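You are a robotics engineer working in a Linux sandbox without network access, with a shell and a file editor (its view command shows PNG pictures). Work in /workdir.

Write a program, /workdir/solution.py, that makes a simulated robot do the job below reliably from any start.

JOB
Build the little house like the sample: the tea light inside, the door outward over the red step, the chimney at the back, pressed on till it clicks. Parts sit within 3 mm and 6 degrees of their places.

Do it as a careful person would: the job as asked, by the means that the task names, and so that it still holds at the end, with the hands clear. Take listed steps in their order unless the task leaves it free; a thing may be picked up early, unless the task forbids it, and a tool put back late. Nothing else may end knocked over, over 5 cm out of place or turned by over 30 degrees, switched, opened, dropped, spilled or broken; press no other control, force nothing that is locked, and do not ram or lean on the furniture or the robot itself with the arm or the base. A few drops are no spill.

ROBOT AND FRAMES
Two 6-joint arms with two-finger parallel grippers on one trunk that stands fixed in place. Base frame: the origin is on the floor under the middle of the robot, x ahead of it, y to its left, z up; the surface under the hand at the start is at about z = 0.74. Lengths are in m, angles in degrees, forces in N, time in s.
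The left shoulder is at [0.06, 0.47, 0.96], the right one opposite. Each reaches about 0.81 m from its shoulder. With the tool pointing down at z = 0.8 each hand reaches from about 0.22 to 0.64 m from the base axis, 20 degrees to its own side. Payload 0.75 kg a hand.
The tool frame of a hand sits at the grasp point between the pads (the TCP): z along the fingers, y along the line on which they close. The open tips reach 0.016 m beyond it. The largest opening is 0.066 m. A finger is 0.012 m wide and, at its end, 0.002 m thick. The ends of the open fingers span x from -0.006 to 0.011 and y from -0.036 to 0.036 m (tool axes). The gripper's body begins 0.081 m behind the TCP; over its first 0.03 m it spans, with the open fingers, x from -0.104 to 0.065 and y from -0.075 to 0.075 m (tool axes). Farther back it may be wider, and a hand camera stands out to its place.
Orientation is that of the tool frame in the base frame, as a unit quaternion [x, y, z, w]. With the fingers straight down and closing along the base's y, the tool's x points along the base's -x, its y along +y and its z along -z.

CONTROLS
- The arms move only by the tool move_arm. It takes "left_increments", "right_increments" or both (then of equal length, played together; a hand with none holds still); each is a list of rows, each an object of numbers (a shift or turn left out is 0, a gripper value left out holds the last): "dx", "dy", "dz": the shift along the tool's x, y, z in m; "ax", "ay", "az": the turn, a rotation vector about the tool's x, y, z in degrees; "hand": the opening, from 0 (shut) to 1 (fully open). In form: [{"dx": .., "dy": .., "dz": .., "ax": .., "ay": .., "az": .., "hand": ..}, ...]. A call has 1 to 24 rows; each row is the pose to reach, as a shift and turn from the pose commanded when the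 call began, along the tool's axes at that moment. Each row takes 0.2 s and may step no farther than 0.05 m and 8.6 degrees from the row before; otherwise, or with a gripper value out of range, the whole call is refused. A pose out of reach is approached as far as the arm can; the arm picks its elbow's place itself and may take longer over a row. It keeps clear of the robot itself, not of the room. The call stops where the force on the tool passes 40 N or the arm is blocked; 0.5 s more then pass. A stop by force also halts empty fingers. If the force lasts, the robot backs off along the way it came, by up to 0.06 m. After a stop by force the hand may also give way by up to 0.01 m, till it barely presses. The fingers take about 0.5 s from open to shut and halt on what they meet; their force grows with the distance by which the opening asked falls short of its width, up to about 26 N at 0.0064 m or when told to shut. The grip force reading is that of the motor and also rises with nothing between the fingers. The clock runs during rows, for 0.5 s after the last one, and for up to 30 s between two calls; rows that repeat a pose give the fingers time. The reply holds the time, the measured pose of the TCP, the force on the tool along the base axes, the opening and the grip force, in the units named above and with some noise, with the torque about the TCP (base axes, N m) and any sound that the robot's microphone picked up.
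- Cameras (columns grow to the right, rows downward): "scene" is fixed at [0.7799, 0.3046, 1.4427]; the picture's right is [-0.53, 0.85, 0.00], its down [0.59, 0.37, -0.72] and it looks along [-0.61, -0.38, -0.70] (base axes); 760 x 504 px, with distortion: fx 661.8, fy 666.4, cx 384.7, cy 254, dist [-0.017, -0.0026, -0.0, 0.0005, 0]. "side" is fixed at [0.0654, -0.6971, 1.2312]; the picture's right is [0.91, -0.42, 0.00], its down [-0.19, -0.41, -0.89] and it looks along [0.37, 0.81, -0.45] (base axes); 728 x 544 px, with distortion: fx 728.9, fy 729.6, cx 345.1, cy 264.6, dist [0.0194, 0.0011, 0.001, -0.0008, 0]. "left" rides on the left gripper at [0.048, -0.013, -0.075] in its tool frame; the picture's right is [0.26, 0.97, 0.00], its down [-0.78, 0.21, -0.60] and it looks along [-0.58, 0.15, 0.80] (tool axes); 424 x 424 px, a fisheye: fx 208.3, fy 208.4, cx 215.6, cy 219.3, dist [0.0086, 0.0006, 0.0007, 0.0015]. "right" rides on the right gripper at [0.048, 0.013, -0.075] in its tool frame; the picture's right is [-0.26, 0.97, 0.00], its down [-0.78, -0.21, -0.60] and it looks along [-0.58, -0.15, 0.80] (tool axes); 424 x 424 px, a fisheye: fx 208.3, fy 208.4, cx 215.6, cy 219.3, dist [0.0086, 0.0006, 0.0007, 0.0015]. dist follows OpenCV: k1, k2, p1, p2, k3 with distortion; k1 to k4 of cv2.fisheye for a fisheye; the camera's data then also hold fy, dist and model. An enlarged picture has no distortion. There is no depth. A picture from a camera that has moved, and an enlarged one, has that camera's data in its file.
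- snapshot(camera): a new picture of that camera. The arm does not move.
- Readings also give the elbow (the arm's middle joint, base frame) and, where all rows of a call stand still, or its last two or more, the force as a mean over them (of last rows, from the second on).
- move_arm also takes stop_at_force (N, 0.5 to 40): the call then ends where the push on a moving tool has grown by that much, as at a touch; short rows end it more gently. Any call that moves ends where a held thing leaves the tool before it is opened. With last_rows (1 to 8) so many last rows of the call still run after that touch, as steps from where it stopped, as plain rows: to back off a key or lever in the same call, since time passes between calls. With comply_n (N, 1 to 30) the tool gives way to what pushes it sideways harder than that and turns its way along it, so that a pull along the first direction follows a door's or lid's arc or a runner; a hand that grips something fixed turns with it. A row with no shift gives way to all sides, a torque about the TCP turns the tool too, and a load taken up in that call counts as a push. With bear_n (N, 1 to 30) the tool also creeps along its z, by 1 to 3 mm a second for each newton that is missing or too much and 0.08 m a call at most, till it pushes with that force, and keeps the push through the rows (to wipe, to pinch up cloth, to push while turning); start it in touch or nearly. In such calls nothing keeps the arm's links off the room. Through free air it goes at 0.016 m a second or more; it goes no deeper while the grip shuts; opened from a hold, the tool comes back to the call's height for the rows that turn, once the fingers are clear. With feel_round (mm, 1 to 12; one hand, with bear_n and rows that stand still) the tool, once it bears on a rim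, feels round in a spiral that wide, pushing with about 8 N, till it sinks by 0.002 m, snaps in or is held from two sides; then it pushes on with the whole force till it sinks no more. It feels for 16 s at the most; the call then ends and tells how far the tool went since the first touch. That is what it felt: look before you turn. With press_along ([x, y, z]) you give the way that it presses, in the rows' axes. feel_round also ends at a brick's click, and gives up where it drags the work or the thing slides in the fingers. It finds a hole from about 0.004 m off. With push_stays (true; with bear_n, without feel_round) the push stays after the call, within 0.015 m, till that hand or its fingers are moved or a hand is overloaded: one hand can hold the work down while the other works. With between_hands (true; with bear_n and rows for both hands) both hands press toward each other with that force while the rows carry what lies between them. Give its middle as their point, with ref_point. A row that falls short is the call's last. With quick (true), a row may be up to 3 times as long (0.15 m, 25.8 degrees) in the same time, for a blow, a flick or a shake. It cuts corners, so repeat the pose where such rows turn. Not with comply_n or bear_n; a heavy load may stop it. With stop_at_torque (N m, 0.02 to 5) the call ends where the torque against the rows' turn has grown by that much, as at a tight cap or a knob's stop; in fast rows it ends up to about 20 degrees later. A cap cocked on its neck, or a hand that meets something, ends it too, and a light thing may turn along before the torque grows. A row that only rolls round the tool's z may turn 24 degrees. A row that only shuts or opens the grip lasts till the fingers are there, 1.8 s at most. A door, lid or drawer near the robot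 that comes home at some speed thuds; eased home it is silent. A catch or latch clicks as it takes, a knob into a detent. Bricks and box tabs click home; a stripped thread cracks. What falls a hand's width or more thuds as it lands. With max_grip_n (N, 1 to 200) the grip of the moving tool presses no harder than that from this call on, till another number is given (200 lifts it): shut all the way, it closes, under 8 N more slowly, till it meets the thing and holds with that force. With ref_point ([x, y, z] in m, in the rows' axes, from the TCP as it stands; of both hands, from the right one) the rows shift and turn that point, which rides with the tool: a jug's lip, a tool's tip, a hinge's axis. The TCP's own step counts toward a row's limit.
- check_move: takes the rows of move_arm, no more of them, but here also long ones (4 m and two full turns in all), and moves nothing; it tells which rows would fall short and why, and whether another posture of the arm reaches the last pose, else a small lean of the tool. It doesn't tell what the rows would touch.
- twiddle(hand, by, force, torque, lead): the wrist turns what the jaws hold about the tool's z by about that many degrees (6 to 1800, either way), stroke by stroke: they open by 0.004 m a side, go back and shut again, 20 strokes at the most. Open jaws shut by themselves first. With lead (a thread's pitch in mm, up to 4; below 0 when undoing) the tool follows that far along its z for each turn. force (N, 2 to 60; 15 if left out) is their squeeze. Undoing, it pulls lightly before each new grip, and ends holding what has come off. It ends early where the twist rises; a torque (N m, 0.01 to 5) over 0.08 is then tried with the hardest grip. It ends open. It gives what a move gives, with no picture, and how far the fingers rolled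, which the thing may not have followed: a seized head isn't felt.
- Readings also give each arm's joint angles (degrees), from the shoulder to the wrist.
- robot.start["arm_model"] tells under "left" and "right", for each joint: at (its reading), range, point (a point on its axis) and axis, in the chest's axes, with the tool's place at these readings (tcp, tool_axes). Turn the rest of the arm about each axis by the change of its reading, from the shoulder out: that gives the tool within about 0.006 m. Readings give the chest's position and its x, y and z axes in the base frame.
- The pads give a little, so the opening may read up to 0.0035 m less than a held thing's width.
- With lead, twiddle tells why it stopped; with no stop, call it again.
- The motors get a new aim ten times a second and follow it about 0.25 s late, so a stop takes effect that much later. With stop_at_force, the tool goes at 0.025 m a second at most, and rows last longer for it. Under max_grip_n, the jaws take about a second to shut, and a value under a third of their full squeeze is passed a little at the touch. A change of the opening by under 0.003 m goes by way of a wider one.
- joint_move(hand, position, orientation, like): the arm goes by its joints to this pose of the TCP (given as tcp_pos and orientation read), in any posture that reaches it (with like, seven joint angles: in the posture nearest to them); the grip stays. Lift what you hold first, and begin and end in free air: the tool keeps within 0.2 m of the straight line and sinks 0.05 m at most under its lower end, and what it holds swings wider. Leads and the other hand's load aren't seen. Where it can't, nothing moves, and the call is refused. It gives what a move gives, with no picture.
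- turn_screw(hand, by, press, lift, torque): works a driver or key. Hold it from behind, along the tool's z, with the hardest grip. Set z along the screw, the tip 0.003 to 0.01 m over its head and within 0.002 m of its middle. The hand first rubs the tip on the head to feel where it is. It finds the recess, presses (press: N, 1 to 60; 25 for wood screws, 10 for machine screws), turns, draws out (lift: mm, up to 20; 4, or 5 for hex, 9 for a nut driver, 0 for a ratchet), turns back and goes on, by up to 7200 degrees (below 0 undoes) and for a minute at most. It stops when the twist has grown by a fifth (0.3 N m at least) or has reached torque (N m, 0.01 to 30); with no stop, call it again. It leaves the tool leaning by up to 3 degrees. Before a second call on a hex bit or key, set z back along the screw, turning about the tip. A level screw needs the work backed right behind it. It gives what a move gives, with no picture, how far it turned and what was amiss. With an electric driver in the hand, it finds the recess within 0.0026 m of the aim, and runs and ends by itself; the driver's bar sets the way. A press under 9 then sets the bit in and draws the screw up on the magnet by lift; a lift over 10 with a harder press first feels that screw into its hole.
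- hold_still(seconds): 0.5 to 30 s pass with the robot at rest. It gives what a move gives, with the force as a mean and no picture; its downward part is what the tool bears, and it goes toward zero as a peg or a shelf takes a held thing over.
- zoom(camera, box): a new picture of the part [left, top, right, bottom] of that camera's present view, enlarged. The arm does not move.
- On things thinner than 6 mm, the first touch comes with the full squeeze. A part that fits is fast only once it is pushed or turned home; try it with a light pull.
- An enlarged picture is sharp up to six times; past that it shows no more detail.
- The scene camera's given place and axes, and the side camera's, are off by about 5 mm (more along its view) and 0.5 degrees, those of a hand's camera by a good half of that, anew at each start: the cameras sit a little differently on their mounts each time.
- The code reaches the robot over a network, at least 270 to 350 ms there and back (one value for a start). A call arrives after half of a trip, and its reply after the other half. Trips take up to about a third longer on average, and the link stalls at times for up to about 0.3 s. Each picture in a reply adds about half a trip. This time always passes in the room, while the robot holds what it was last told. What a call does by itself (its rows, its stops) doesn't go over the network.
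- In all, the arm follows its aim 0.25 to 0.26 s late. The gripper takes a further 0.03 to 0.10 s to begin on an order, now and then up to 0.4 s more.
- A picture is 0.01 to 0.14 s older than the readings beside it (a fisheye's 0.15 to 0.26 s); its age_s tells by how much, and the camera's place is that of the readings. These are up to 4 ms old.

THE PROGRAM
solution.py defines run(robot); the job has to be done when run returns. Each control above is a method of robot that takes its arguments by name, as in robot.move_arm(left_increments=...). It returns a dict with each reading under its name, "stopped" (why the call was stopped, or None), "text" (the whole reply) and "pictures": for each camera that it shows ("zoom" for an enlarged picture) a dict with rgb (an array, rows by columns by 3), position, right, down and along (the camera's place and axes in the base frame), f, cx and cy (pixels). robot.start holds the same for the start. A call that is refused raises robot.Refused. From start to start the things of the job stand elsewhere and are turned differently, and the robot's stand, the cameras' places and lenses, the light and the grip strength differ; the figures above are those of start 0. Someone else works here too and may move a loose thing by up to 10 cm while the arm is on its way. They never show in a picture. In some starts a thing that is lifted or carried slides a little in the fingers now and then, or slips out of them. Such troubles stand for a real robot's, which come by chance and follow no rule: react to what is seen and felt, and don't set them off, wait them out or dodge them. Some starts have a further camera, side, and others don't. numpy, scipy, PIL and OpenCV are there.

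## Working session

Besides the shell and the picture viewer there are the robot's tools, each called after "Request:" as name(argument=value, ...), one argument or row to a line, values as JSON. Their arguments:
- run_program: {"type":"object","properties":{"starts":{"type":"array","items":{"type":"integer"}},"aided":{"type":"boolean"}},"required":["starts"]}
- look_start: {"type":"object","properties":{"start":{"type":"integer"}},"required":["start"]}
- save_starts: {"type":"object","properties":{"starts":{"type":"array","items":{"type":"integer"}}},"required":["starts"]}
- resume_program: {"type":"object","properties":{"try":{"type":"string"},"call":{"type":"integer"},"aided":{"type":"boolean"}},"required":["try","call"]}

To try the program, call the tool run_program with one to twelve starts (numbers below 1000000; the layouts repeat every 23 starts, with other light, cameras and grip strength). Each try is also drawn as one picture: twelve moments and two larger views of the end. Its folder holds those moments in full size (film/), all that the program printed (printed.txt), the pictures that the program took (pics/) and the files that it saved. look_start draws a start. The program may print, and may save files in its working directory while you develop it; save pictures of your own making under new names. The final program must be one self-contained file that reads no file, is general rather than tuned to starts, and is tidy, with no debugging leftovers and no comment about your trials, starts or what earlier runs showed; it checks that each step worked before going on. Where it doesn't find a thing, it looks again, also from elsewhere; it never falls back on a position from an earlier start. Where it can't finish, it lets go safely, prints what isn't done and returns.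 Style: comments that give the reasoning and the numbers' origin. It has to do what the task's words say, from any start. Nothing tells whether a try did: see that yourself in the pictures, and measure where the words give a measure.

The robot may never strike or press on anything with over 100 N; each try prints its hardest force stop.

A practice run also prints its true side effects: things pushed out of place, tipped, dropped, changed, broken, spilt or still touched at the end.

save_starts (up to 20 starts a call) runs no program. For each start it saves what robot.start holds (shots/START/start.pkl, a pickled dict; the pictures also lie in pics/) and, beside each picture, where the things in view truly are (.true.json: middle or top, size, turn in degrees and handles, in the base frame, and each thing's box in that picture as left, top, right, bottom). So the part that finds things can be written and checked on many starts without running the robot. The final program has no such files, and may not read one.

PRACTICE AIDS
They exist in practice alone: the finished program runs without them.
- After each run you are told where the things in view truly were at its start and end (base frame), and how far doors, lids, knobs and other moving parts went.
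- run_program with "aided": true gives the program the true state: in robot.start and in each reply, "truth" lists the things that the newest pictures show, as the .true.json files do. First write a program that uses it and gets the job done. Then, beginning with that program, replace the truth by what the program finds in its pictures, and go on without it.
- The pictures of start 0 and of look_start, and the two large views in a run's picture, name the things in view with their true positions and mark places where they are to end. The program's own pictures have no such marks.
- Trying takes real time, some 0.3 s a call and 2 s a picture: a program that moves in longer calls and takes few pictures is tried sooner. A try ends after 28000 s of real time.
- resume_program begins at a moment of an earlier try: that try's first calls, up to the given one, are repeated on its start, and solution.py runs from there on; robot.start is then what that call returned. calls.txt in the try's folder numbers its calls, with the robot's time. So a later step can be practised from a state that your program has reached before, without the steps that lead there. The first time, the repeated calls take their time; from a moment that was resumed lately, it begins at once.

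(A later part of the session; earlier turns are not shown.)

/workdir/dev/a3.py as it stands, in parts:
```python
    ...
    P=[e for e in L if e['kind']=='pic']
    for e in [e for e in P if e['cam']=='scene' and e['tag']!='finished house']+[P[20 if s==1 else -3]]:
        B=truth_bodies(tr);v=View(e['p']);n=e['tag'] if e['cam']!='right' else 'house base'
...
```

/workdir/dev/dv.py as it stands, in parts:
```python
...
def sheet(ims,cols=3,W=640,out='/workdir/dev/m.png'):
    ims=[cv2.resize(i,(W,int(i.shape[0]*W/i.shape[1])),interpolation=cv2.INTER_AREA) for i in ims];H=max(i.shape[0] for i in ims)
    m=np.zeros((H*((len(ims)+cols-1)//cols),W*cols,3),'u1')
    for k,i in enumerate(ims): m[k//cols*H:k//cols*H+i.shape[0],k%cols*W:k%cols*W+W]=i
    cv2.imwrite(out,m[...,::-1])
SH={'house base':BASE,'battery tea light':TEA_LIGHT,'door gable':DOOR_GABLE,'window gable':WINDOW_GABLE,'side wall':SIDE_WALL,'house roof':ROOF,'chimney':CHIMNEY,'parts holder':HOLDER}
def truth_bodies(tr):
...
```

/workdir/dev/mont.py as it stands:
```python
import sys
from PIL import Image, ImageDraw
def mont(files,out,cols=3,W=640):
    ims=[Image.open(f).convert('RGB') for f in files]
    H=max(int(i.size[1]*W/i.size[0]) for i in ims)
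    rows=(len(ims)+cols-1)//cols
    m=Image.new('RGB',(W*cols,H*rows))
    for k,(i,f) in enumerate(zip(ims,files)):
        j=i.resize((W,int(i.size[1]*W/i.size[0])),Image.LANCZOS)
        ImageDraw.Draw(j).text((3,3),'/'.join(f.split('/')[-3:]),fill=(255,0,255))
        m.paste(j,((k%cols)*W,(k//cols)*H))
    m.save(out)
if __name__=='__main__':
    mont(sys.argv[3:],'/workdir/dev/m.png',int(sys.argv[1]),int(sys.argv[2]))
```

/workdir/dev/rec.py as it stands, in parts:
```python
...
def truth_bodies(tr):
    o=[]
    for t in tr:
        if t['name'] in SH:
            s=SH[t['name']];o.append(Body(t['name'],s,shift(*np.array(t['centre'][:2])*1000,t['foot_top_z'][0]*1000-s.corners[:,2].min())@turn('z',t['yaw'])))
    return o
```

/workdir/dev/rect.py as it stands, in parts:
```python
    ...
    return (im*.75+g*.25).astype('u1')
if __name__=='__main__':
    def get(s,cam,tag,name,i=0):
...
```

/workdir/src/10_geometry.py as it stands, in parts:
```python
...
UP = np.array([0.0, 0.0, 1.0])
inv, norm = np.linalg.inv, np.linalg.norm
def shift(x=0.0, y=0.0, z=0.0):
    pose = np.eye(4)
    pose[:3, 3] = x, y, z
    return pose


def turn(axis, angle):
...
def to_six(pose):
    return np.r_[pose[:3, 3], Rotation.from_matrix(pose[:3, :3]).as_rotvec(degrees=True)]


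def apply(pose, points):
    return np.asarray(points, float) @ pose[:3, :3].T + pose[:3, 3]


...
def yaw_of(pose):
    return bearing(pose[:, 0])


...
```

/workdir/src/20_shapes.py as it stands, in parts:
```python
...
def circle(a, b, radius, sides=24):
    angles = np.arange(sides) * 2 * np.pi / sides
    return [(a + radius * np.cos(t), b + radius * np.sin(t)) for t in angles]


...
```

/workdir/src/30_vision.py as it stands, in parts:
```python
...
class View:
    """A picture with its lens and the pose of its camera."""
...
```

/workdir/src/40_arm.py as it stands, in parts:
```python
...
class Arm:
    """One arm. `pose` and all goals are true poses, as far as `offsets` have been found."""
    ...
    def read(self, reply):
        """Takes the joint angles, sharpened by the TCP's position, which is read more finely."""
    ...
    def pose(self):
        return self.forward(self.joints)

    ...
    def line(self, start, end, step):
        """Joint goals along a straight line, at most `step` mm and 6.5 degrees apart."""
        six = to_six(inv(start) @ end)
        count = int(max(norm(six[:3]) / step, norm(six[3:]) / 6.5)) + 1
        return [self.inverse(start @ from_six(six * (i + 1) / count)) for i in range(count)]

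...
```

View /workdir/dev/m.png

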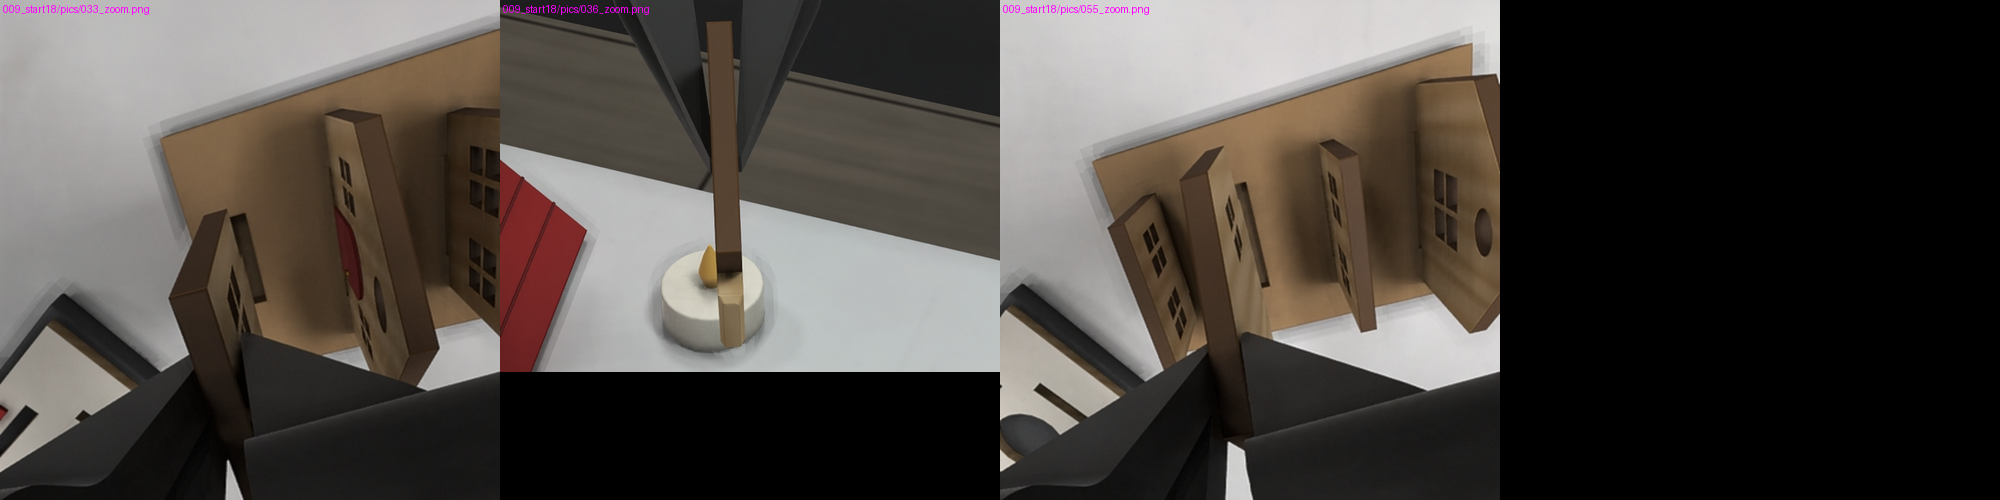

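View /workdir/start0/pics/000_scene.png

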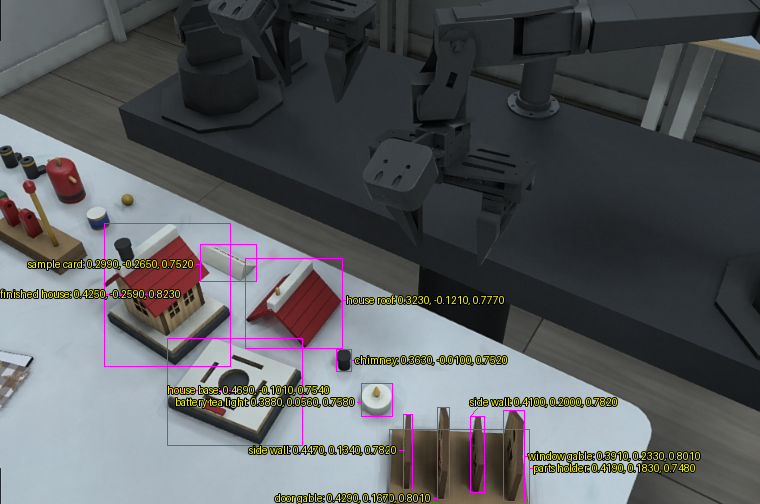

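```bash
cd /workdir && ls runs/009_start18/pics/*.png && python3 dev/mont.py 3 660 $(ls runs/009_start18/pics/*zoom.png | head -3) && cp dev/m.png dev/m1.png && python3 dev/mont.py 4 500 $(ls runs/009_start18/pics/*zoom.png | sed -n 4,7p)
```

```text
runs/009_start18/pics/000_left.png
runs/009_start18/pics/000_right.png
runs/009_start18/pics/000_scene.png
runs/009_start18/pics/000_side.png
runs/009_start18/pics/004_zoom.png
runs/009_start18/pics/006_zoom.png
runs/009_start18/pics/009_zoom.png
runs/009_start18/pics/013_zoom.png
runs/009_start18/pics/015_zoom.png
runs/009_start18/pics/018_zoom.png
runs/009_start18/pics/020_zoom.png
runs/009_start18/pics/024_right.png
runs/009_start18/pics/033_zoom.png
runs/009_start18/pics/036_zoom.png
runs/009_start18/pics/047_right.png
runs/009_start18/pics/055_zoom.png
```

View /workdir/dev/m1.png

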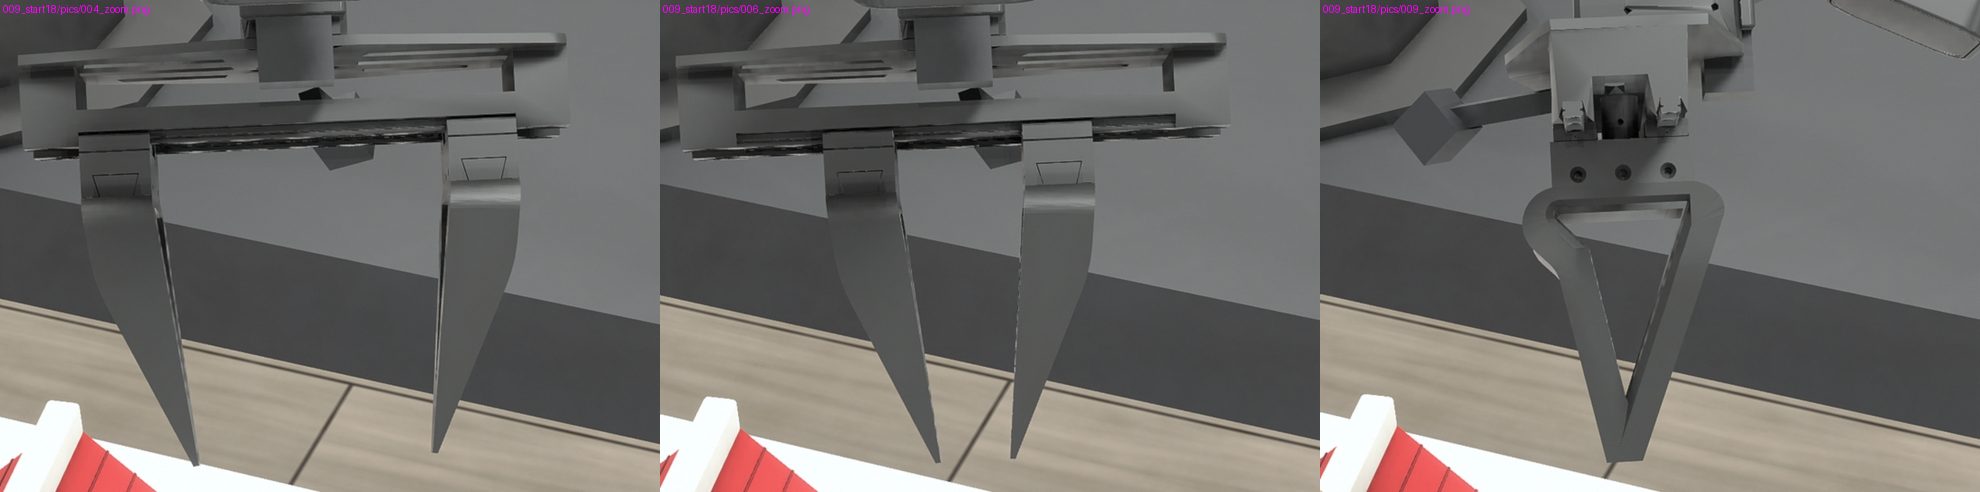

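View /workdir/dev/m.png

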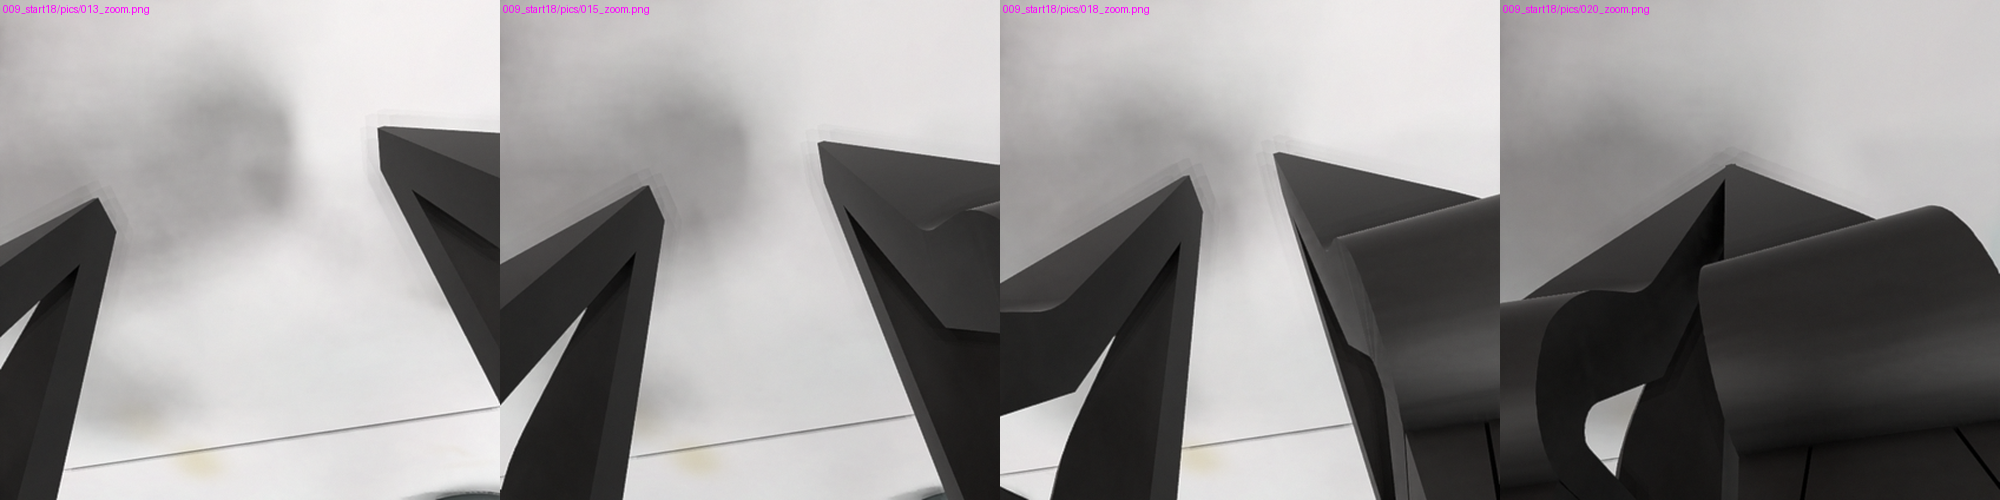

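```bash
cd /workdir && cat > dev/lay.py <<'E'
exec(open('/workdir/dev/dv.py').read())
def layout(n):
    d={}
    for f in sorted(glob.glob(f'/workdir/shots/{n}/pics/*.true.json')):
        j=json.load(open(f))
        if isinstance(j,dict): j=[v for v in j.values() if isinstance(v,list)][0]
        for t in j: d[(t['name'],tuple(t.get('centre',t.get('top',[0]))))]=t
    return list(d.values())
if __name__=='__main__':
  ims=[]
  for n in range(23):
    im=np.full((330,500,3),255,'u1');k=.5
    P=lambda p:(int((400-p[1])*k),int((800-p[0])*k))
    for s in(1,-1):
        for r in(585,):cv2.circle(im,P((60,470*s)),int(r*k),(0,160,0) if s>0 else (0,0,255),1)
    for t in layout(n):
        if 'centre' not in t: continue
        c=np.array(t['centre'])*1000;s=np.array(t['size'])*1000;T=shift(*c)@turn('z',t.get('yaw',0))
        pts=apply(T,[[i*s[0]/2,j*s[1]/2,0] for i,j in((1,1),(1,-1),(-1,-1),(-1,1))])
        col={'house base':(0,0,0),'house roof':(255,0,0),'chimney':(0,0,255),'battery tea light':(255,160,0),'parts holder':(150,100,0),'finished house':(200,0,200)}.get(t['name'],(150,150,150))
        cv2.polylines(im,[np.array([P(p) for p in pts])],True,col,1,cv2.LINE_AA)
        if t['name']=='house base':cv2.circle(im,P(apply(T,[0,-43,0])),3,(255,0,0),-1)
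        if t['name']=='house roof':cv2.line(im,P(apply(T,[0,-46,0])),P(apply(T,[0,46,0])),col);cv2.circle(im,P(apply(T,[0,28,0])),3,(255,0,0),-1)
    cv2.putText(im,str(n),(3,14),0,.5,(0,0,0),1);im[-1]=0;im[:,-1]=0
    ims.append(im)
  sheet(ims,4,500)
E
python3 dev/lay.py; cat shots/0/pics/*scene*.true.json | head -c 1200
```

```text
{"time_s": 0.0, "things": [{"name": "house base", "centre": [0.469, -0.101, 0.754], "size": [0.13, 0.104, 0.029], "yaw": 99.0, "tilt": 0, "foot_top_z": [0.74, 0.769], "box": [167, 338, 302, 445]}, {"name": "battery tea light", "centre": [0.388, 0.056, 0.758], "size": [0.037, 0.037, 0.036], "yaw": -8.0, "tilt": 0, "foot_top_z": [0.74, 0.776], "box": [361, 383, 392, 416]}, {"name": "door gable", "centre": [0.429, 0.167, 0.801], "size": [0.076, 0.006, 0.106], "yaw": 29.0, "tilt": 0, "foot_top_z": [0.748, 0.854], "box": [437, 407, 449, 499]}, {"name": "window gable", "centre": [0.391, 0.233, 0.801], "size": [0.076, 0.006, 0.106], "yaw": 29.0, "tilt": 0, "foot_top_z": [0.748, 0.854], "box": [503, 410, 524, 501]}, {"name": "side wall", "centre": [0.41, 0.2, 0.782], "size": [0.057, 0.006, 0.067], "yaw": 29.0, "tilt": 0, "foot_top_z": [0.748, 0.815], "box": [470, 416, 484, 492]}, {"name": "side wall", "centre": [0.447, 0.134, 0.782], "size": [0.057, 0.006, 0.067], "yaw": 29.0, "tilt": 0, "foot_top_z": [0.748, 0.815], "box": [403, 414, 412, 489]}, {"name": "house roof", "centre": [0.323, -0.121, 0.777], "size": [0.1, 0.092, 0.075], "yaw": -86.0, "tilt": 0, "foot_top_z": [0.74, 0.815], "box"Traceback (most recent call last):
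  File "/workdir/dev/lay.py", line 18, in <module>
    c=np.array(t['centre'])*1000;s=np.array(t['size'])*1000;T=shift(*c)@turn('z',t.get('yaw',0))
                                            ~^^^^^^^^
KeyError: 'size'
```

View /workdir/dev/m.png

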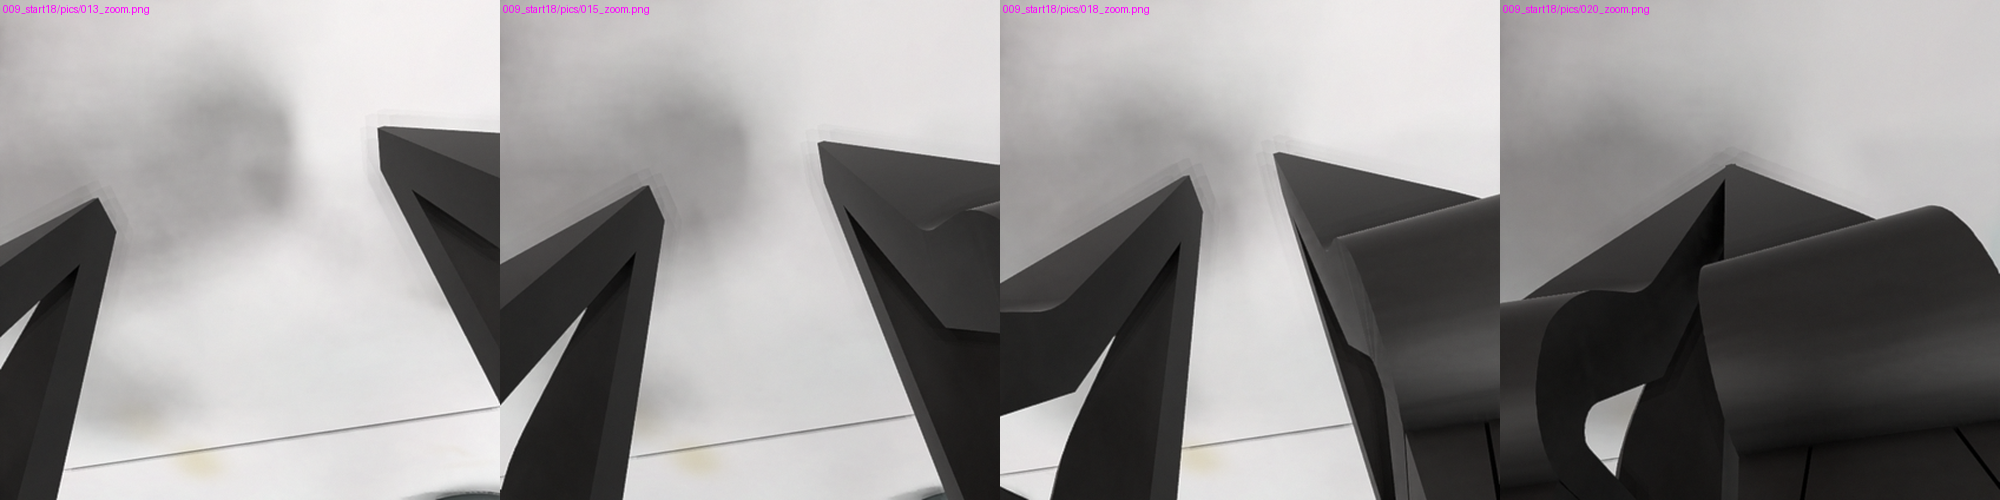

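```bash
cd /workdir && sed -i "s/np.array(t\['size'\])/np.array(t.get('size',[.02,.02,.02]))/" dev/lay.py && python3 dev/lay.py
```

```text
(no output)
```

View /workdir/dev/m.png

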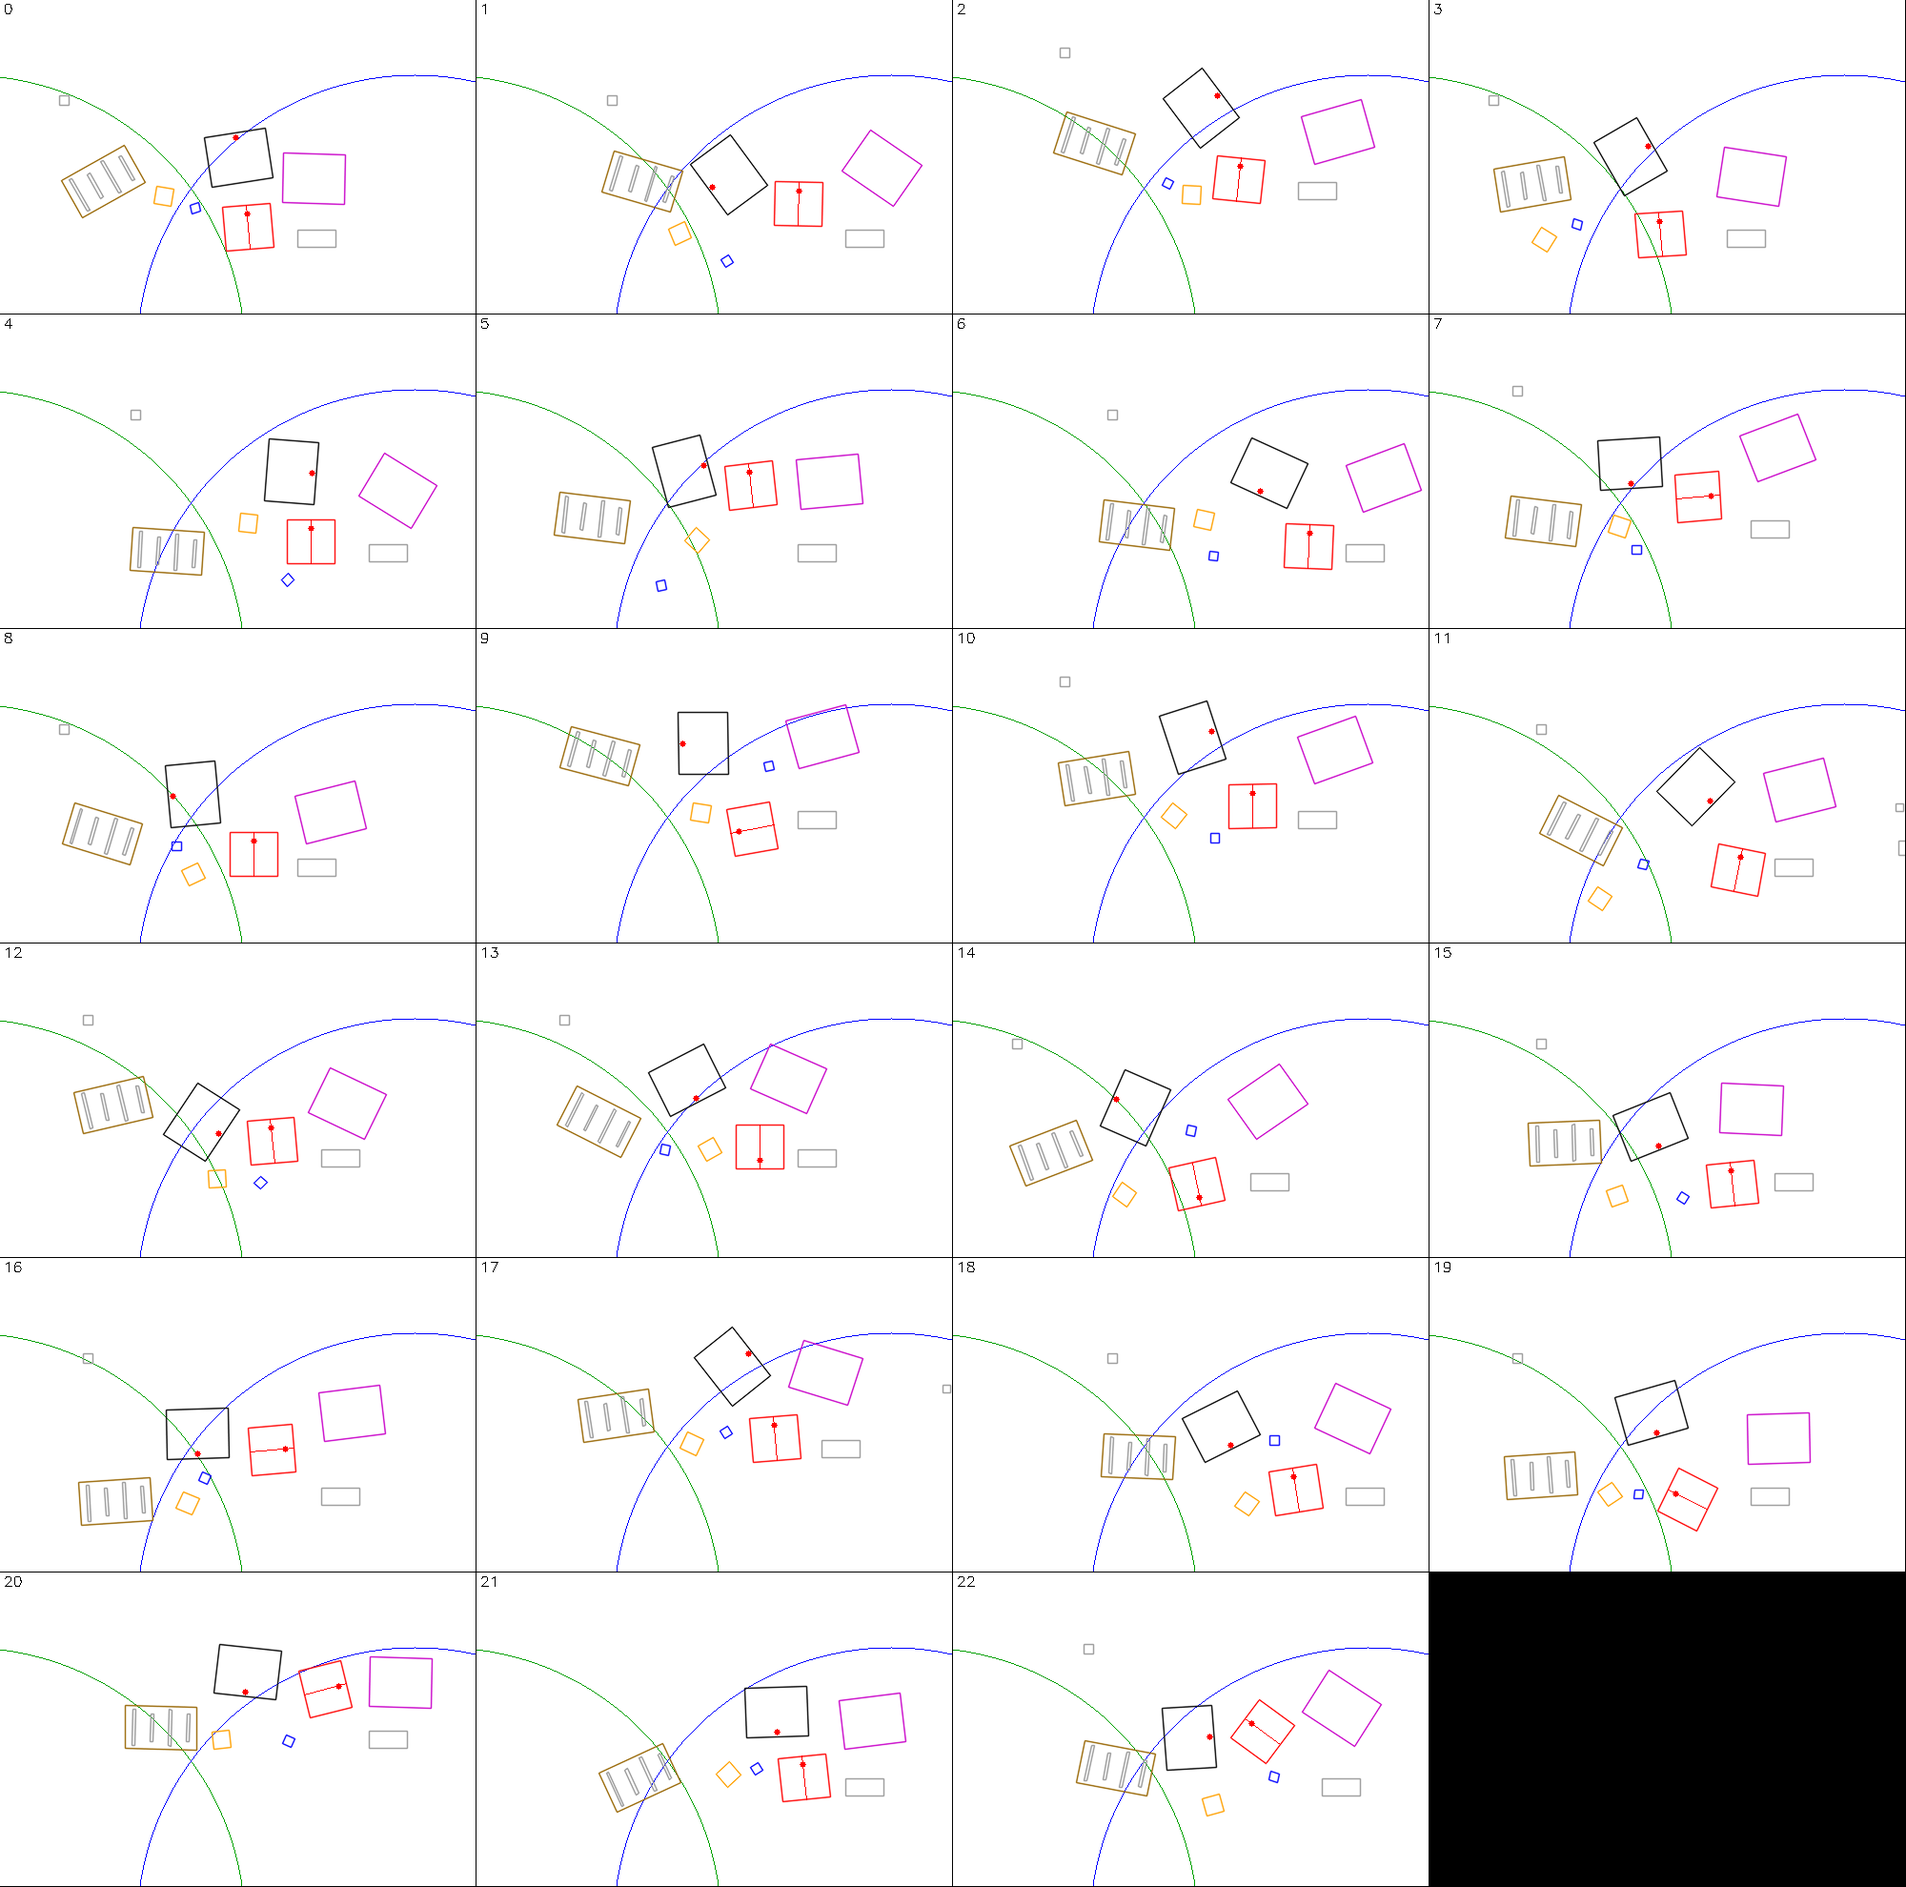

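```bash
cd /workdir && cat > dev/study.py <<'E'
__name__='x';exec(open('/workdir/dev/lay.py').read())
TM=float(sys.argv[1]);SPAN=float(sys.argv[2])
S=[np.array([60,470,960.]),np.array([60,-470,960.])]
def wr(z,dirs):  # wrist points in body frame, cost
    o=[];c=[]
    for d in dirs:
        for t in np.arange(0,TM+1,5):
            o.append(np.array([0,0,z])+212*np.array([np.sin(np.radians(t))*np.cos(np.radians(d)),np.sin(np.radians(t))*np.sin(np.radians(d)),np.cos(np.radians(t))]));c.append(t)
    return np.array(o),np.array(c)
def ok(T,w,s):
    p=np.einsum('...ij,kj->...ki',T[...,:3,:3],w)+T[...,None,:3,3]
    return np.maximum(norm(p-s,axis=-1),norm(p+20*UP-s,axis=-1))<SPAN
def need(src,tg,w,c):
    best=np.full(len(tg[0]),999.)
    for s in S:
        a=ok(src,w,s)
        for t in tg: best=np.minimum(best,np.where(ok(t,w,s)&a,c,999).min(-1))
    return best
def rim(t):
    c=np.array(t['centre'])*1000;s=np.array(t['size'])*1000;T=shift(*c)@turn('z',t['yaw'])
    if t['name'] in('chimney','battery tea light'): return apply(T,[(*p,0) for p in circle(0,0,s[0]/2,8)])[:,:2]
    u=np.linspace(-.5,.5,9);return apply(T,[(a*s[0],b*s[1],0) for a in u for b in u if max(abs(a),abs(b))>.49])[:,:2]
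for n in range(23):
    L=layout(n);B=truth_bodies(L);g=lambda k:[b for b in B if b.name==k]
    base=g('house base')[0].pose;card=[t for t in L if t['name']=='sample card'][0];edge=card['centre'][0]*1000-100
    b0=np.array([*base[:2,3],yaw_of(base)])
    D=np.array([(x,y,a) for x in range(-240,61,10) for y in range(-150,251,10) for a in range(-180,181,10)],float);C=b0+D
    T=np.tile(np.eye(4),(len(C),1,1));T[:,:3,:3]=Rotation.from_euler('z',C[:,2],degrees=True).as_matrix();T[:,:2,3]=C[:,:2];T[:,2,3]=740
    N=[]
    sw=g('side wall');w,c=wr(49,(0,180))
    m=[[need(s.pose,[T@shift(x,0,26)@turn('z',a) for a in(90,-90)],w,c) for x in(35,-35)] for s in sw]
    N.append(np.minimum(np.maximum(m[0][0],m[1][1]),np.maximum(m[0][1],m[1][0])))
    w,c=wr(75,(0,180))
    N.append(need(g('door gable')[0].pose,[T@shift(0,-32,26)],w,c))
    N.append(need(g('window gable')[0].pose,[T@shift(0,32,26)@turn('z',a) for a in(0,180)],w,c))
    N.append(need(g('house roof')[0].pose,[T@shift(0,0,78)],*wr(56,(90,-90))))
    N.append(need(g('chimney')[0].pose,[T@shift(0,28,142)@turn('z',a) for a in range(0,360,30)],*wr(14,range(0,360,30))))
    N=np.array(N).T;good=np.flatnonzero(N.max(1)<900)
    cost=norm(D[good,:2],axis=1)/100+abs(D[good,2])/60+(N[good]**2).sum(1)/1500+1*(abs(D[good]).sum(1)>0)
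    hit={}
    for t in L:
        if t['name'] in('parts holder','finished house','sample card','house roof','chimney','battery tea light'):
            p=rim(t);d=[]
            for f in np.linspace(0,1,9):
                q=b0+f*D[good];r=p[None]-q[:,None,:2];a=np.radians(q[:,2:]);u=r[...,0]*np.cos(a)+r[...,1]*np.sin(a);v=-r[...,0]*np.sin(a)+r[...,1]*np.cos(a)
                d.append(np.maximum(abs(u)-65,abs(v)-52).min(1))
            hit[t['name']]=np.min(d,0)<min(8,d[0][0]-1)
            cost+=hit[t['name']]*{'house roof':3,'chimney':1.5,'battery tea light':.5}.get(t['name'],100)
    a=np.radians(C[good,2]);cost+=100*(C[good,0]-65*abs(np.cos(a))-52*abs(np.sin(a))<edge+10)
    i=cost.argmin();print(n,b0.round(),'->',D[good[i]],'tilts',N[good[i]],round(cost[i],1),[k for k in hit if hit[k][i]],'edge',edge,[t['foot_top_z'][0] for t in L if t['name']=='house base'])
E
time python3 dev/study.py 35 590
```

```text
Still running in the background as job /tmp/bash_jobs.1000/553aa2e0b997 (pid 2090).
```

```bash
cd /workdir && kill -- -$(cat /tmp/bash_jobs.1000/553aa2e0b997/pid); cat /tmp/bash_jobs.1000/553aa2e0b997/stdout; python3 - <<'E'
s=open('dev/study.py').read()
s=s.replace("""    p=np.einsum('...ij,kj->...ki',T[...,:3,:3],w)+T[...,None,:3,3]
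    return np.maximum(norm(p-s,axis=-1),norm(p+20*UP-s,axis=-1))<SPAN""","""    q=np.einsum('...ji,...j->...i',T[...,:3,:3],s-20*UP-T[...,:3,3])
    return (q**2).sum(-1)[...,None]-2*q@w.T+(w**2).sum(1)<SPAN**2""")
s=s.replace("N.append(need(g('chimney')[0].pose,[T@shift(0,28,142)@turn('z',a) for a in range(0,360,30)],*wr(14,range(0,360,30))))","w,c=wr(14,range(0,360,30));N.append(np.min([np.maximum(np.where(ok(g('chimney')[0].pose,w,s),c,999).min(),np.where(ok(T@shift(0,28,142),w,s),c,999).min(1)) for s in S],0))")
open('dev/study.py','w').write(s)
E
time timeout 300 python3 dev/study.py 35 590
```

```text
0 [ 469. -101.   99.] -> [-40. 120.   0.] tilts [20. 10.  0. 20.  5.] 3.4 ['battery tea light'] edge 199.0 [0.74]
1 [ 433. -130. -144.] -> [-100.   40.   50.] tilts [ 5. 10. 20.  0.  0.] 3.8 ['battery tea light'] edge 199.0 [0.74]
2 [ 573. -121.   37.] -> [-170.  110.  -60.] tilts [25. 10.  0.  5. 10.] 6.6 ['battery tea light', 'chimney'] edge 299.0 [0.74]
3 [471. -22.  30.] -> [-50.  40. -20.] tilts [ 5. 20.  0. 15.  0.] 2.4 [] edge 199.0 [0.74]
4 [ 470. -212.   -5.] -> [-10. 140.   0.] tilts [ 5.  0. 30.  0. 10.] 3.1 [] edge 199.0 [0.74]
5 [471. -36.  15.] -> [-60.  50. -10.] tilts [ 5. 15.  0. 10.  0.] 2.2 [] edge 199.0 [0.74]
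6 [ 467. -264. -115.] -> [0. 0. 0.] tilts [ 5.  0. 35.  0.  0.] 0.8 [] edge 199.0 [0.74]
7 [487. -21. -86.] -> [-40.  30.   0.] tilts [25.  5. 15. 20. 15.] 2.5 [] edge 249.0 [0.74]
8 [ 453.   -5. -175.] -> [-20.  20.   0.] tilts [10.  0. 20. 15. 10.] 1.8 [] edge 199.0 [0.74]
9 [ 560.  -76. -179.] -> [-160.   80.    0.] tilts [ 5.  5. 15.  5.  0.] 3.5 ['battery tea light'] edge 299.0 [0.74]
10 [ 572. -103.   18.] -> [-180.   70.  -30.] tilts [20. 20.  5.  0.  5.] 4.5 ['battery tea light'] edge 299.0 [0.74]
11 [ 469. -159.  -44.] -> [-90.  70.  10.] tilts [20. 25. 15.  0.  0.] 3.1 [] edge 199.0 [0.74]
12 [425. -23. -33.] -> [-50.  30.   0.] tilts [10.  0.  0.  0. 10.] 1.7 [] edge 249.0 [0.74]
13 [513. -42. -63.] -> [-60.  30.  60.] tilts [25. 30. 10. 15. 10.] 4.0 [] edge 249.0 [0.74]
14 [455.  17. 156.] -> [-40.   0.   0.] tilts [15.  0.  5. 10.  5.] 1.6 [] edge 199.0 [0.74]
15 [415. -64. -68.] -> [ 0. 20.  0.] tilts [20. 15. 15.  0.  5.] 1.8 [] edge 199.0 [0.74]
16 [431. -15. -89.] -> [0. 0. 0.] tilts [25.  5. 20. 10. 15.] 0.9 [] edge 199.0 [0.74]
17 [ 572. -137.   38.] -> [-180.  110.  -60.] tilts [25. 15.  5.  0.  5.] 6.7 ['battery tea light', 'chimney'] edge 299.0 [0.74]
18 [ 446. -163.  -63.] -> [0. 0. 0.] tilts [10.  0. 35.  0.  0.] 0.9 [] edge 199.0 [0.74]
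19 [475. -66. -74.] -> [-80.  80.   0.] tilts [15.  0.  0. 10.  5.] 2.4 [] edge 199.0 [0.74]
20 [ 591. -120.  -96.] -> [-170.   30.   10.] tilts [35. 25. 35.  0.  0.] 5.4 ['battery tea light'] edge 349.0 [0.74]
21 [ 507. -230.  -88.] -> [0. 0. 0.] tilts [15. 10. 25.  0.  0.] 0.6 [] edge 249.0 [0.74]
22 [453. -96.   4.] -> [-40.  10. -10.] tilts [20. 20. 25.  0.  0.] 2.5 [] edge 249.0 [0.74]
real	0m20.796s
user	0m26.706s
sys	0m0.916s
```

```bash
cd /workdir && mkdir -p old && cp -r src old/src1 && cat dev/dims.py && python3 - <<'E'
exec(open('dev/dv.py').read())
log=pickle.load(open('runs/009_start18/log.pkl','rb'))
class R: start=log[0][2]
A=Arm(R,'right')
print({k:v for k,v in log[0][2]['pictures']['right'].items() if k!='rgb'})
for i,(n,k,o) in enumerate(log):
    if 'right_tcp_pos' in o: A.read(o)
    if n in('zoom','snapshot') and k['camera']=='right':
        p=list(o['pictures'].values())[0];v=View(p);print(i,to_six(inv(A.pose)@v.stated_pose@inv(A.stated_eye)),k.get('box'),k.get('_width'),v.focal,v.centre,v.size)
print(to_six(A.stated_eye),to_six(Arm(R,'left').stated_eye))
print(log[30][2]['text'])
E
```

```text
from dv import *
def bary(shape,spacing):
    W=[];n=len(shape.corners);o=0
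    for s in shape.solids:
        for a,b in s.edges:
            ia=o+norm(s.corners-a,axis=1).argmin();ib=o+norm(s.corners-b,axis=1).argmin()
            c=max(1,int(norm(b-a)/spacing))
            for i in range(c):
                w=np.zeros(n);w[ia]=1-(i+.5)/c;w[ib]=(i+.5)/c;W.append(w)
        o+=len(s.corners)
    return np.array(W)
def fitdims(make,par,cases,spacing=2,its=(8,6,4,3,3),prior=1.0):
    """cases: list of (view, body, plays-maker, others)"""
    from scipy.spatial import cKDTree
    keys=list(par)
    for reach in its:
        sh=make(**par);W=bary(sh,spacing);tree=cKDTree(sh.points)
        dP=[W@(make(**{**par,k:par[k]+.01}).corners-sh.corners)/.01 for k in keys]
        H=np.eye(len(keys))/prior**2;g=np.zeros(len(keys));rs=[];sup=[]
        for v,b,plays,ot in cases:
            b.shape=sh;f=Fit(v,[b],plays,ot,(5,3));o=Outline(v,[b],ot);sup.append(f.support()[0])
            if len(o.owner)<10: continue
            off,su=o.edges(v,reach);w=su/(1+(off/(reach/2))**2/2)**2;pk=w.argmax(1);r=np.arange(len(pk));gap=off[r,pk];w=w[r,pk]
            px,rates=pixel_rates(v,o,[b],plays);A=np.einsum('ni,nik->nk',o.normal,rates)
            ix=tree.query(o.local)[1]
            J=np.stack([((v.project(apply(b.pose,o.local+.01*d[ix]))-px)*o.normal).sum(1)/.01 for d in dP],1)
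            Ai=inv(A.T@(A*w[:,None])+np.eye(A.shape[1]));JA=J.T@(A*w[:,None]);used=np.concatenate([p.used for p in plays])
            H+=J.T@(J*w[:,None])-JA@Ai@JA.T;g+=J.T@(w*gap)-JA@Ai@(A.T@(w*gap)-used);rs.append(np.sqrt((w*gap**2).sum()/w.sum()))
        d=np.linalg.solve(H,g)
        for k,x in zip(keys,d): par[k]+=x
    print('rms',np.mean(rs).round(2),'sup',np.mean(sup).round(2),' '.join(f'{k}={par[k]:.2f}' for k in keys))
    return par
{'position': array([ 0.32, -0.28,  1.15]), 'right': array([ 0.25,  0.97, -0.01]), 'down': array([ 0.79, -0.2 ,  0.59]), 'along': array([ 0.56, -0.16, -0.81]), 'f': 208.3, 'cx': 215.6, 'cy': 219.3, 'fy': 208.4, 'dist': array([0.01, 0.  , 0.  , 0.  ]), 'model': 'fisheye', 'age_s': 0.226}
10 [-0.02  0.19 -0.03 -0.05 -0.    0.1 ] [110, 130, 320, 300] 66.19999999999999 [359.3 359.3] [213.3 221.6] [424 424]
12 [-0.31 -0.08 -0.01 -0.01 -0.05  0.1 ] [110, 130, 320, 300] 40.0 [359.3 359.3] [213.3 221.6] [424 424]
14 [-0.18 -0.11  0.11 -0.05 -0.    0.12] [110, 130, 320, 300] 20.0 [359.3 359.3] [213.3 221.6] [424 424]
16 [-0.24 -0.1   0.13  0.01 -0.01  0.09] [110, 130, 320, 300] 0.0 [359.3 359.3] [213.3 221.6] [424 424]
19 [ 0.22 -0.1  -0.08 -0.02 -0.03  0.03] None None [208.3 208.4] [215.6 219.3] [424 424]
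26 [ 0.1   0.15 -0.48 -0.04 -0.05  0.07] [130, 70, 300, 240] 5.1000000000000005 [400.5 400.5] [213.5 377. ] [424 424]
36 [-0.28  0.14  0.69 -0.04  0.    0.15] None None [208.3 208.4] [215.6 219.3] [424 424]
43 [ 0.22  0.03 -0.23 -0.   -0.02  0.09] [130, 70, 300, 240] 4.8999999999999995 [400.5 400.5] [213.5 377. ] [424 424]
[ 47.87  12.78 -75.69 -25.74 -33.44 100.75] [ 49.8  -13.42 -73.39 -31.19 -24.08  72.44]
time_s: 57.5
left_tcp_pos: [0.2983, 0.3331, 1.0507]
left_orientation: [-0.001, 1.0, -0.002, -0.002]
left_wrist_force: [-0.8, 1.0, -0.2]
left_moment: [-0.03, -0.02, 0.0]
left_grip_width: 0.0659
left_grasp_force: 0.0
left_joint angles: [29.7, -15.8, 0.0, 108.6, 0.3, 87.4, 29.7]
left_elbow: [0.0384, 0.4829, 1.264]
right_tcp_pos: [0.3761, -0.0478, 0.8184]
right_orientation: [0.037, 0.999, -0.013, -0.004]
right_wrist_force: [-0.1, 0.2, -1.4]
right_moment: [0.1, -0.02, -0.02]
right_grip_width: 0.0051
right_grasp_force: 21.1
right_joint angles: [53.4, 45.0, 0.0, 67.0, -0.4, 69.5, 57.8]
right_elbow: [0.2096, -0.2662, 1.1312]
right joints allow a turn about the tool's z of: [110.0, -230.0]
chest position: [0.0001, -0.0, 0.96]
chest axes: [[1.0, 0.0, 0.0], [0.0, 1.0, 0.0], [0.0, 0.0, 1.0]]
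```

```bash
cd /workdir && python3 - <<'E'
exec(open('dev/dv.py').read())
for n in range(0,40,3):
    class R: start=pickle.load(open(f'shots/{n}/start.pkl','rb'))
    print(n,to_six(Arm(R,'right').stated_eye),to_six(Arm(R,'left').stated_eye),[ (k,p['rgb'].shape[:2],round(p['f']),p.get('model')) for k,p in R.start['pictures'].items() if k in('left','scene')],View(R.start['pictures']['scene']).pose[:3,3].round())
E
```

```text
0 [ 47.83  12.76 -75.86 -25.58 -33.3  100.89] [ 49.13 -13.04 -74.01 -31.1  -23.87  72.42] [('scene', (504, 760), 662, 'radial'), ('left', (424, 424), 208, 'fisheye')] [ 780.  305. 1443.]
3 [ 48.69  12.8  -75.85 -25.78 -33.43 100.79] [ 47.25 -12.83 -73.63 -31.29 -24.01  72.35] [('scene', (504, 760), 666, 'radial'), ('left', (424, 424), 208, 'fisheye')] [ 765.  212. 1507.]
6 [ 48.7   12.3  -76.32 -25.71 -33.41 101.01] [ 47.57 -11.75 -73.62 -31.2  -23.96  72.53] [('scene', (504, 760), 579, 'radial'), ('left', (424, 424), 208, 'fisheye')] [ 935. -555. 1502.]
9 [ 47.89  12.6  -75.55 -25.66 -33.37 100.93] [ 48.82 -12.52 -73.88 -31.24 -23.95  72.41] [('scene', (504, 760), 545, 'radial'), ('left', (424, 424), 208, 'fisheye')] [1021. -521. 1430.]
12 [ 48.05  12.99 -75.65 -25.69 -33.38 100.88] [ 48.81 -13.65 -73.83 -31.18 -23.96  72.48] [('scene', (504, 760), 662, 'radial'), ('left', (424, 424), 208, 'fisheye')] [-162. -353. 1478.]
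15 [ 48.26  12.32 -75.95 -25.75 -33.34 100.86] [ 48.78 -11.83 -74.02 -31.23 -23.92  72.46] [('scene', (504, 760), 662, 'radial'), ('left', (424, 424), 208, 'fisheye')] [  24. -681. 1326.]
18 [ 47.87  12.78 -75.69 -25.74 -33.44 100.75] [ 49.8  -13.42 -73.39 -31.19 -24.08  72.44] [('scene', (504, 760), 662, 'radial'), ('left', (424, 424), 208, 'fisheye')] [-290. -384. 1409.]
21 [ 48.5   12.95 -75.74 -25.65 -33.4  100.76] [ 46.88 -13.09 -73.56 -31.1  -23.95  72.31] [('scene', (504, 760), 592, 'radial'), ('left', (424, 424), 208, 'fisheye')] [  29.  242. 1544.]
24 [ 48.78  13.   -75.96 -25.72 -33.47 100.64] [ 47.06 -12.64 -73.57 -31.1  -24.08  72.23] [('scene', (504, 760), 662, 'radial'), ('left', (424, 424), 208, 'fisheye')] [-186. -418. 1482.]
27 [ 48.21  12.6  -75.46 -25.61 -33.28 100.87] [ 48.96 -12.71 -73.93 -31.22 -23.87  72.43] [('scene', (504, 760), 662, 'radial'), ('left', (424, 424), 208, 'fisheye')] [-147. -357. 1600.]
30 [ 48.37  12.71 -75.57 -25.79 -33.42 100.86] [ 47.78 -12.29 -73.79 -31.25 -23.91  72.42] [('scene', (504, 760), 583, 'radial'), ('left', (424, 424), 208, 'fisheye')] [1043. -470. 1355.]
33 [ 48.65  13.03 -75.94 -25.69 -33.5  100.88] [ 47.2  -13.51 -73.49 -31.22 -24.08  72.48] [('scene', (504, 760), 662, 'radial'), ('left', (424, 424), 208, 'fisheye')] [1157. -525. 1839.]
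36 [ 48.61  12.91 -75.23 -25.67 -33.41 100.86] [ 47.71 -12.42 -74.01 -31.19 -23.99  72.48] [('scene', (504, 760), 662, 'radial'), ('left', (424, 424), 208, 'fisheye')] [-160. -334. 1384.]
39 [ 48.14  13.   -75.57 -25.72 -33.46 100.69] [ 48.04 -13.82 -73.52 -31.2  -24.02  72.34] [('scene', (504, 760), 662, 'radial'), ('left', (424, 424), 208, 'fisheye')] [-451.  464. 1693.]
```

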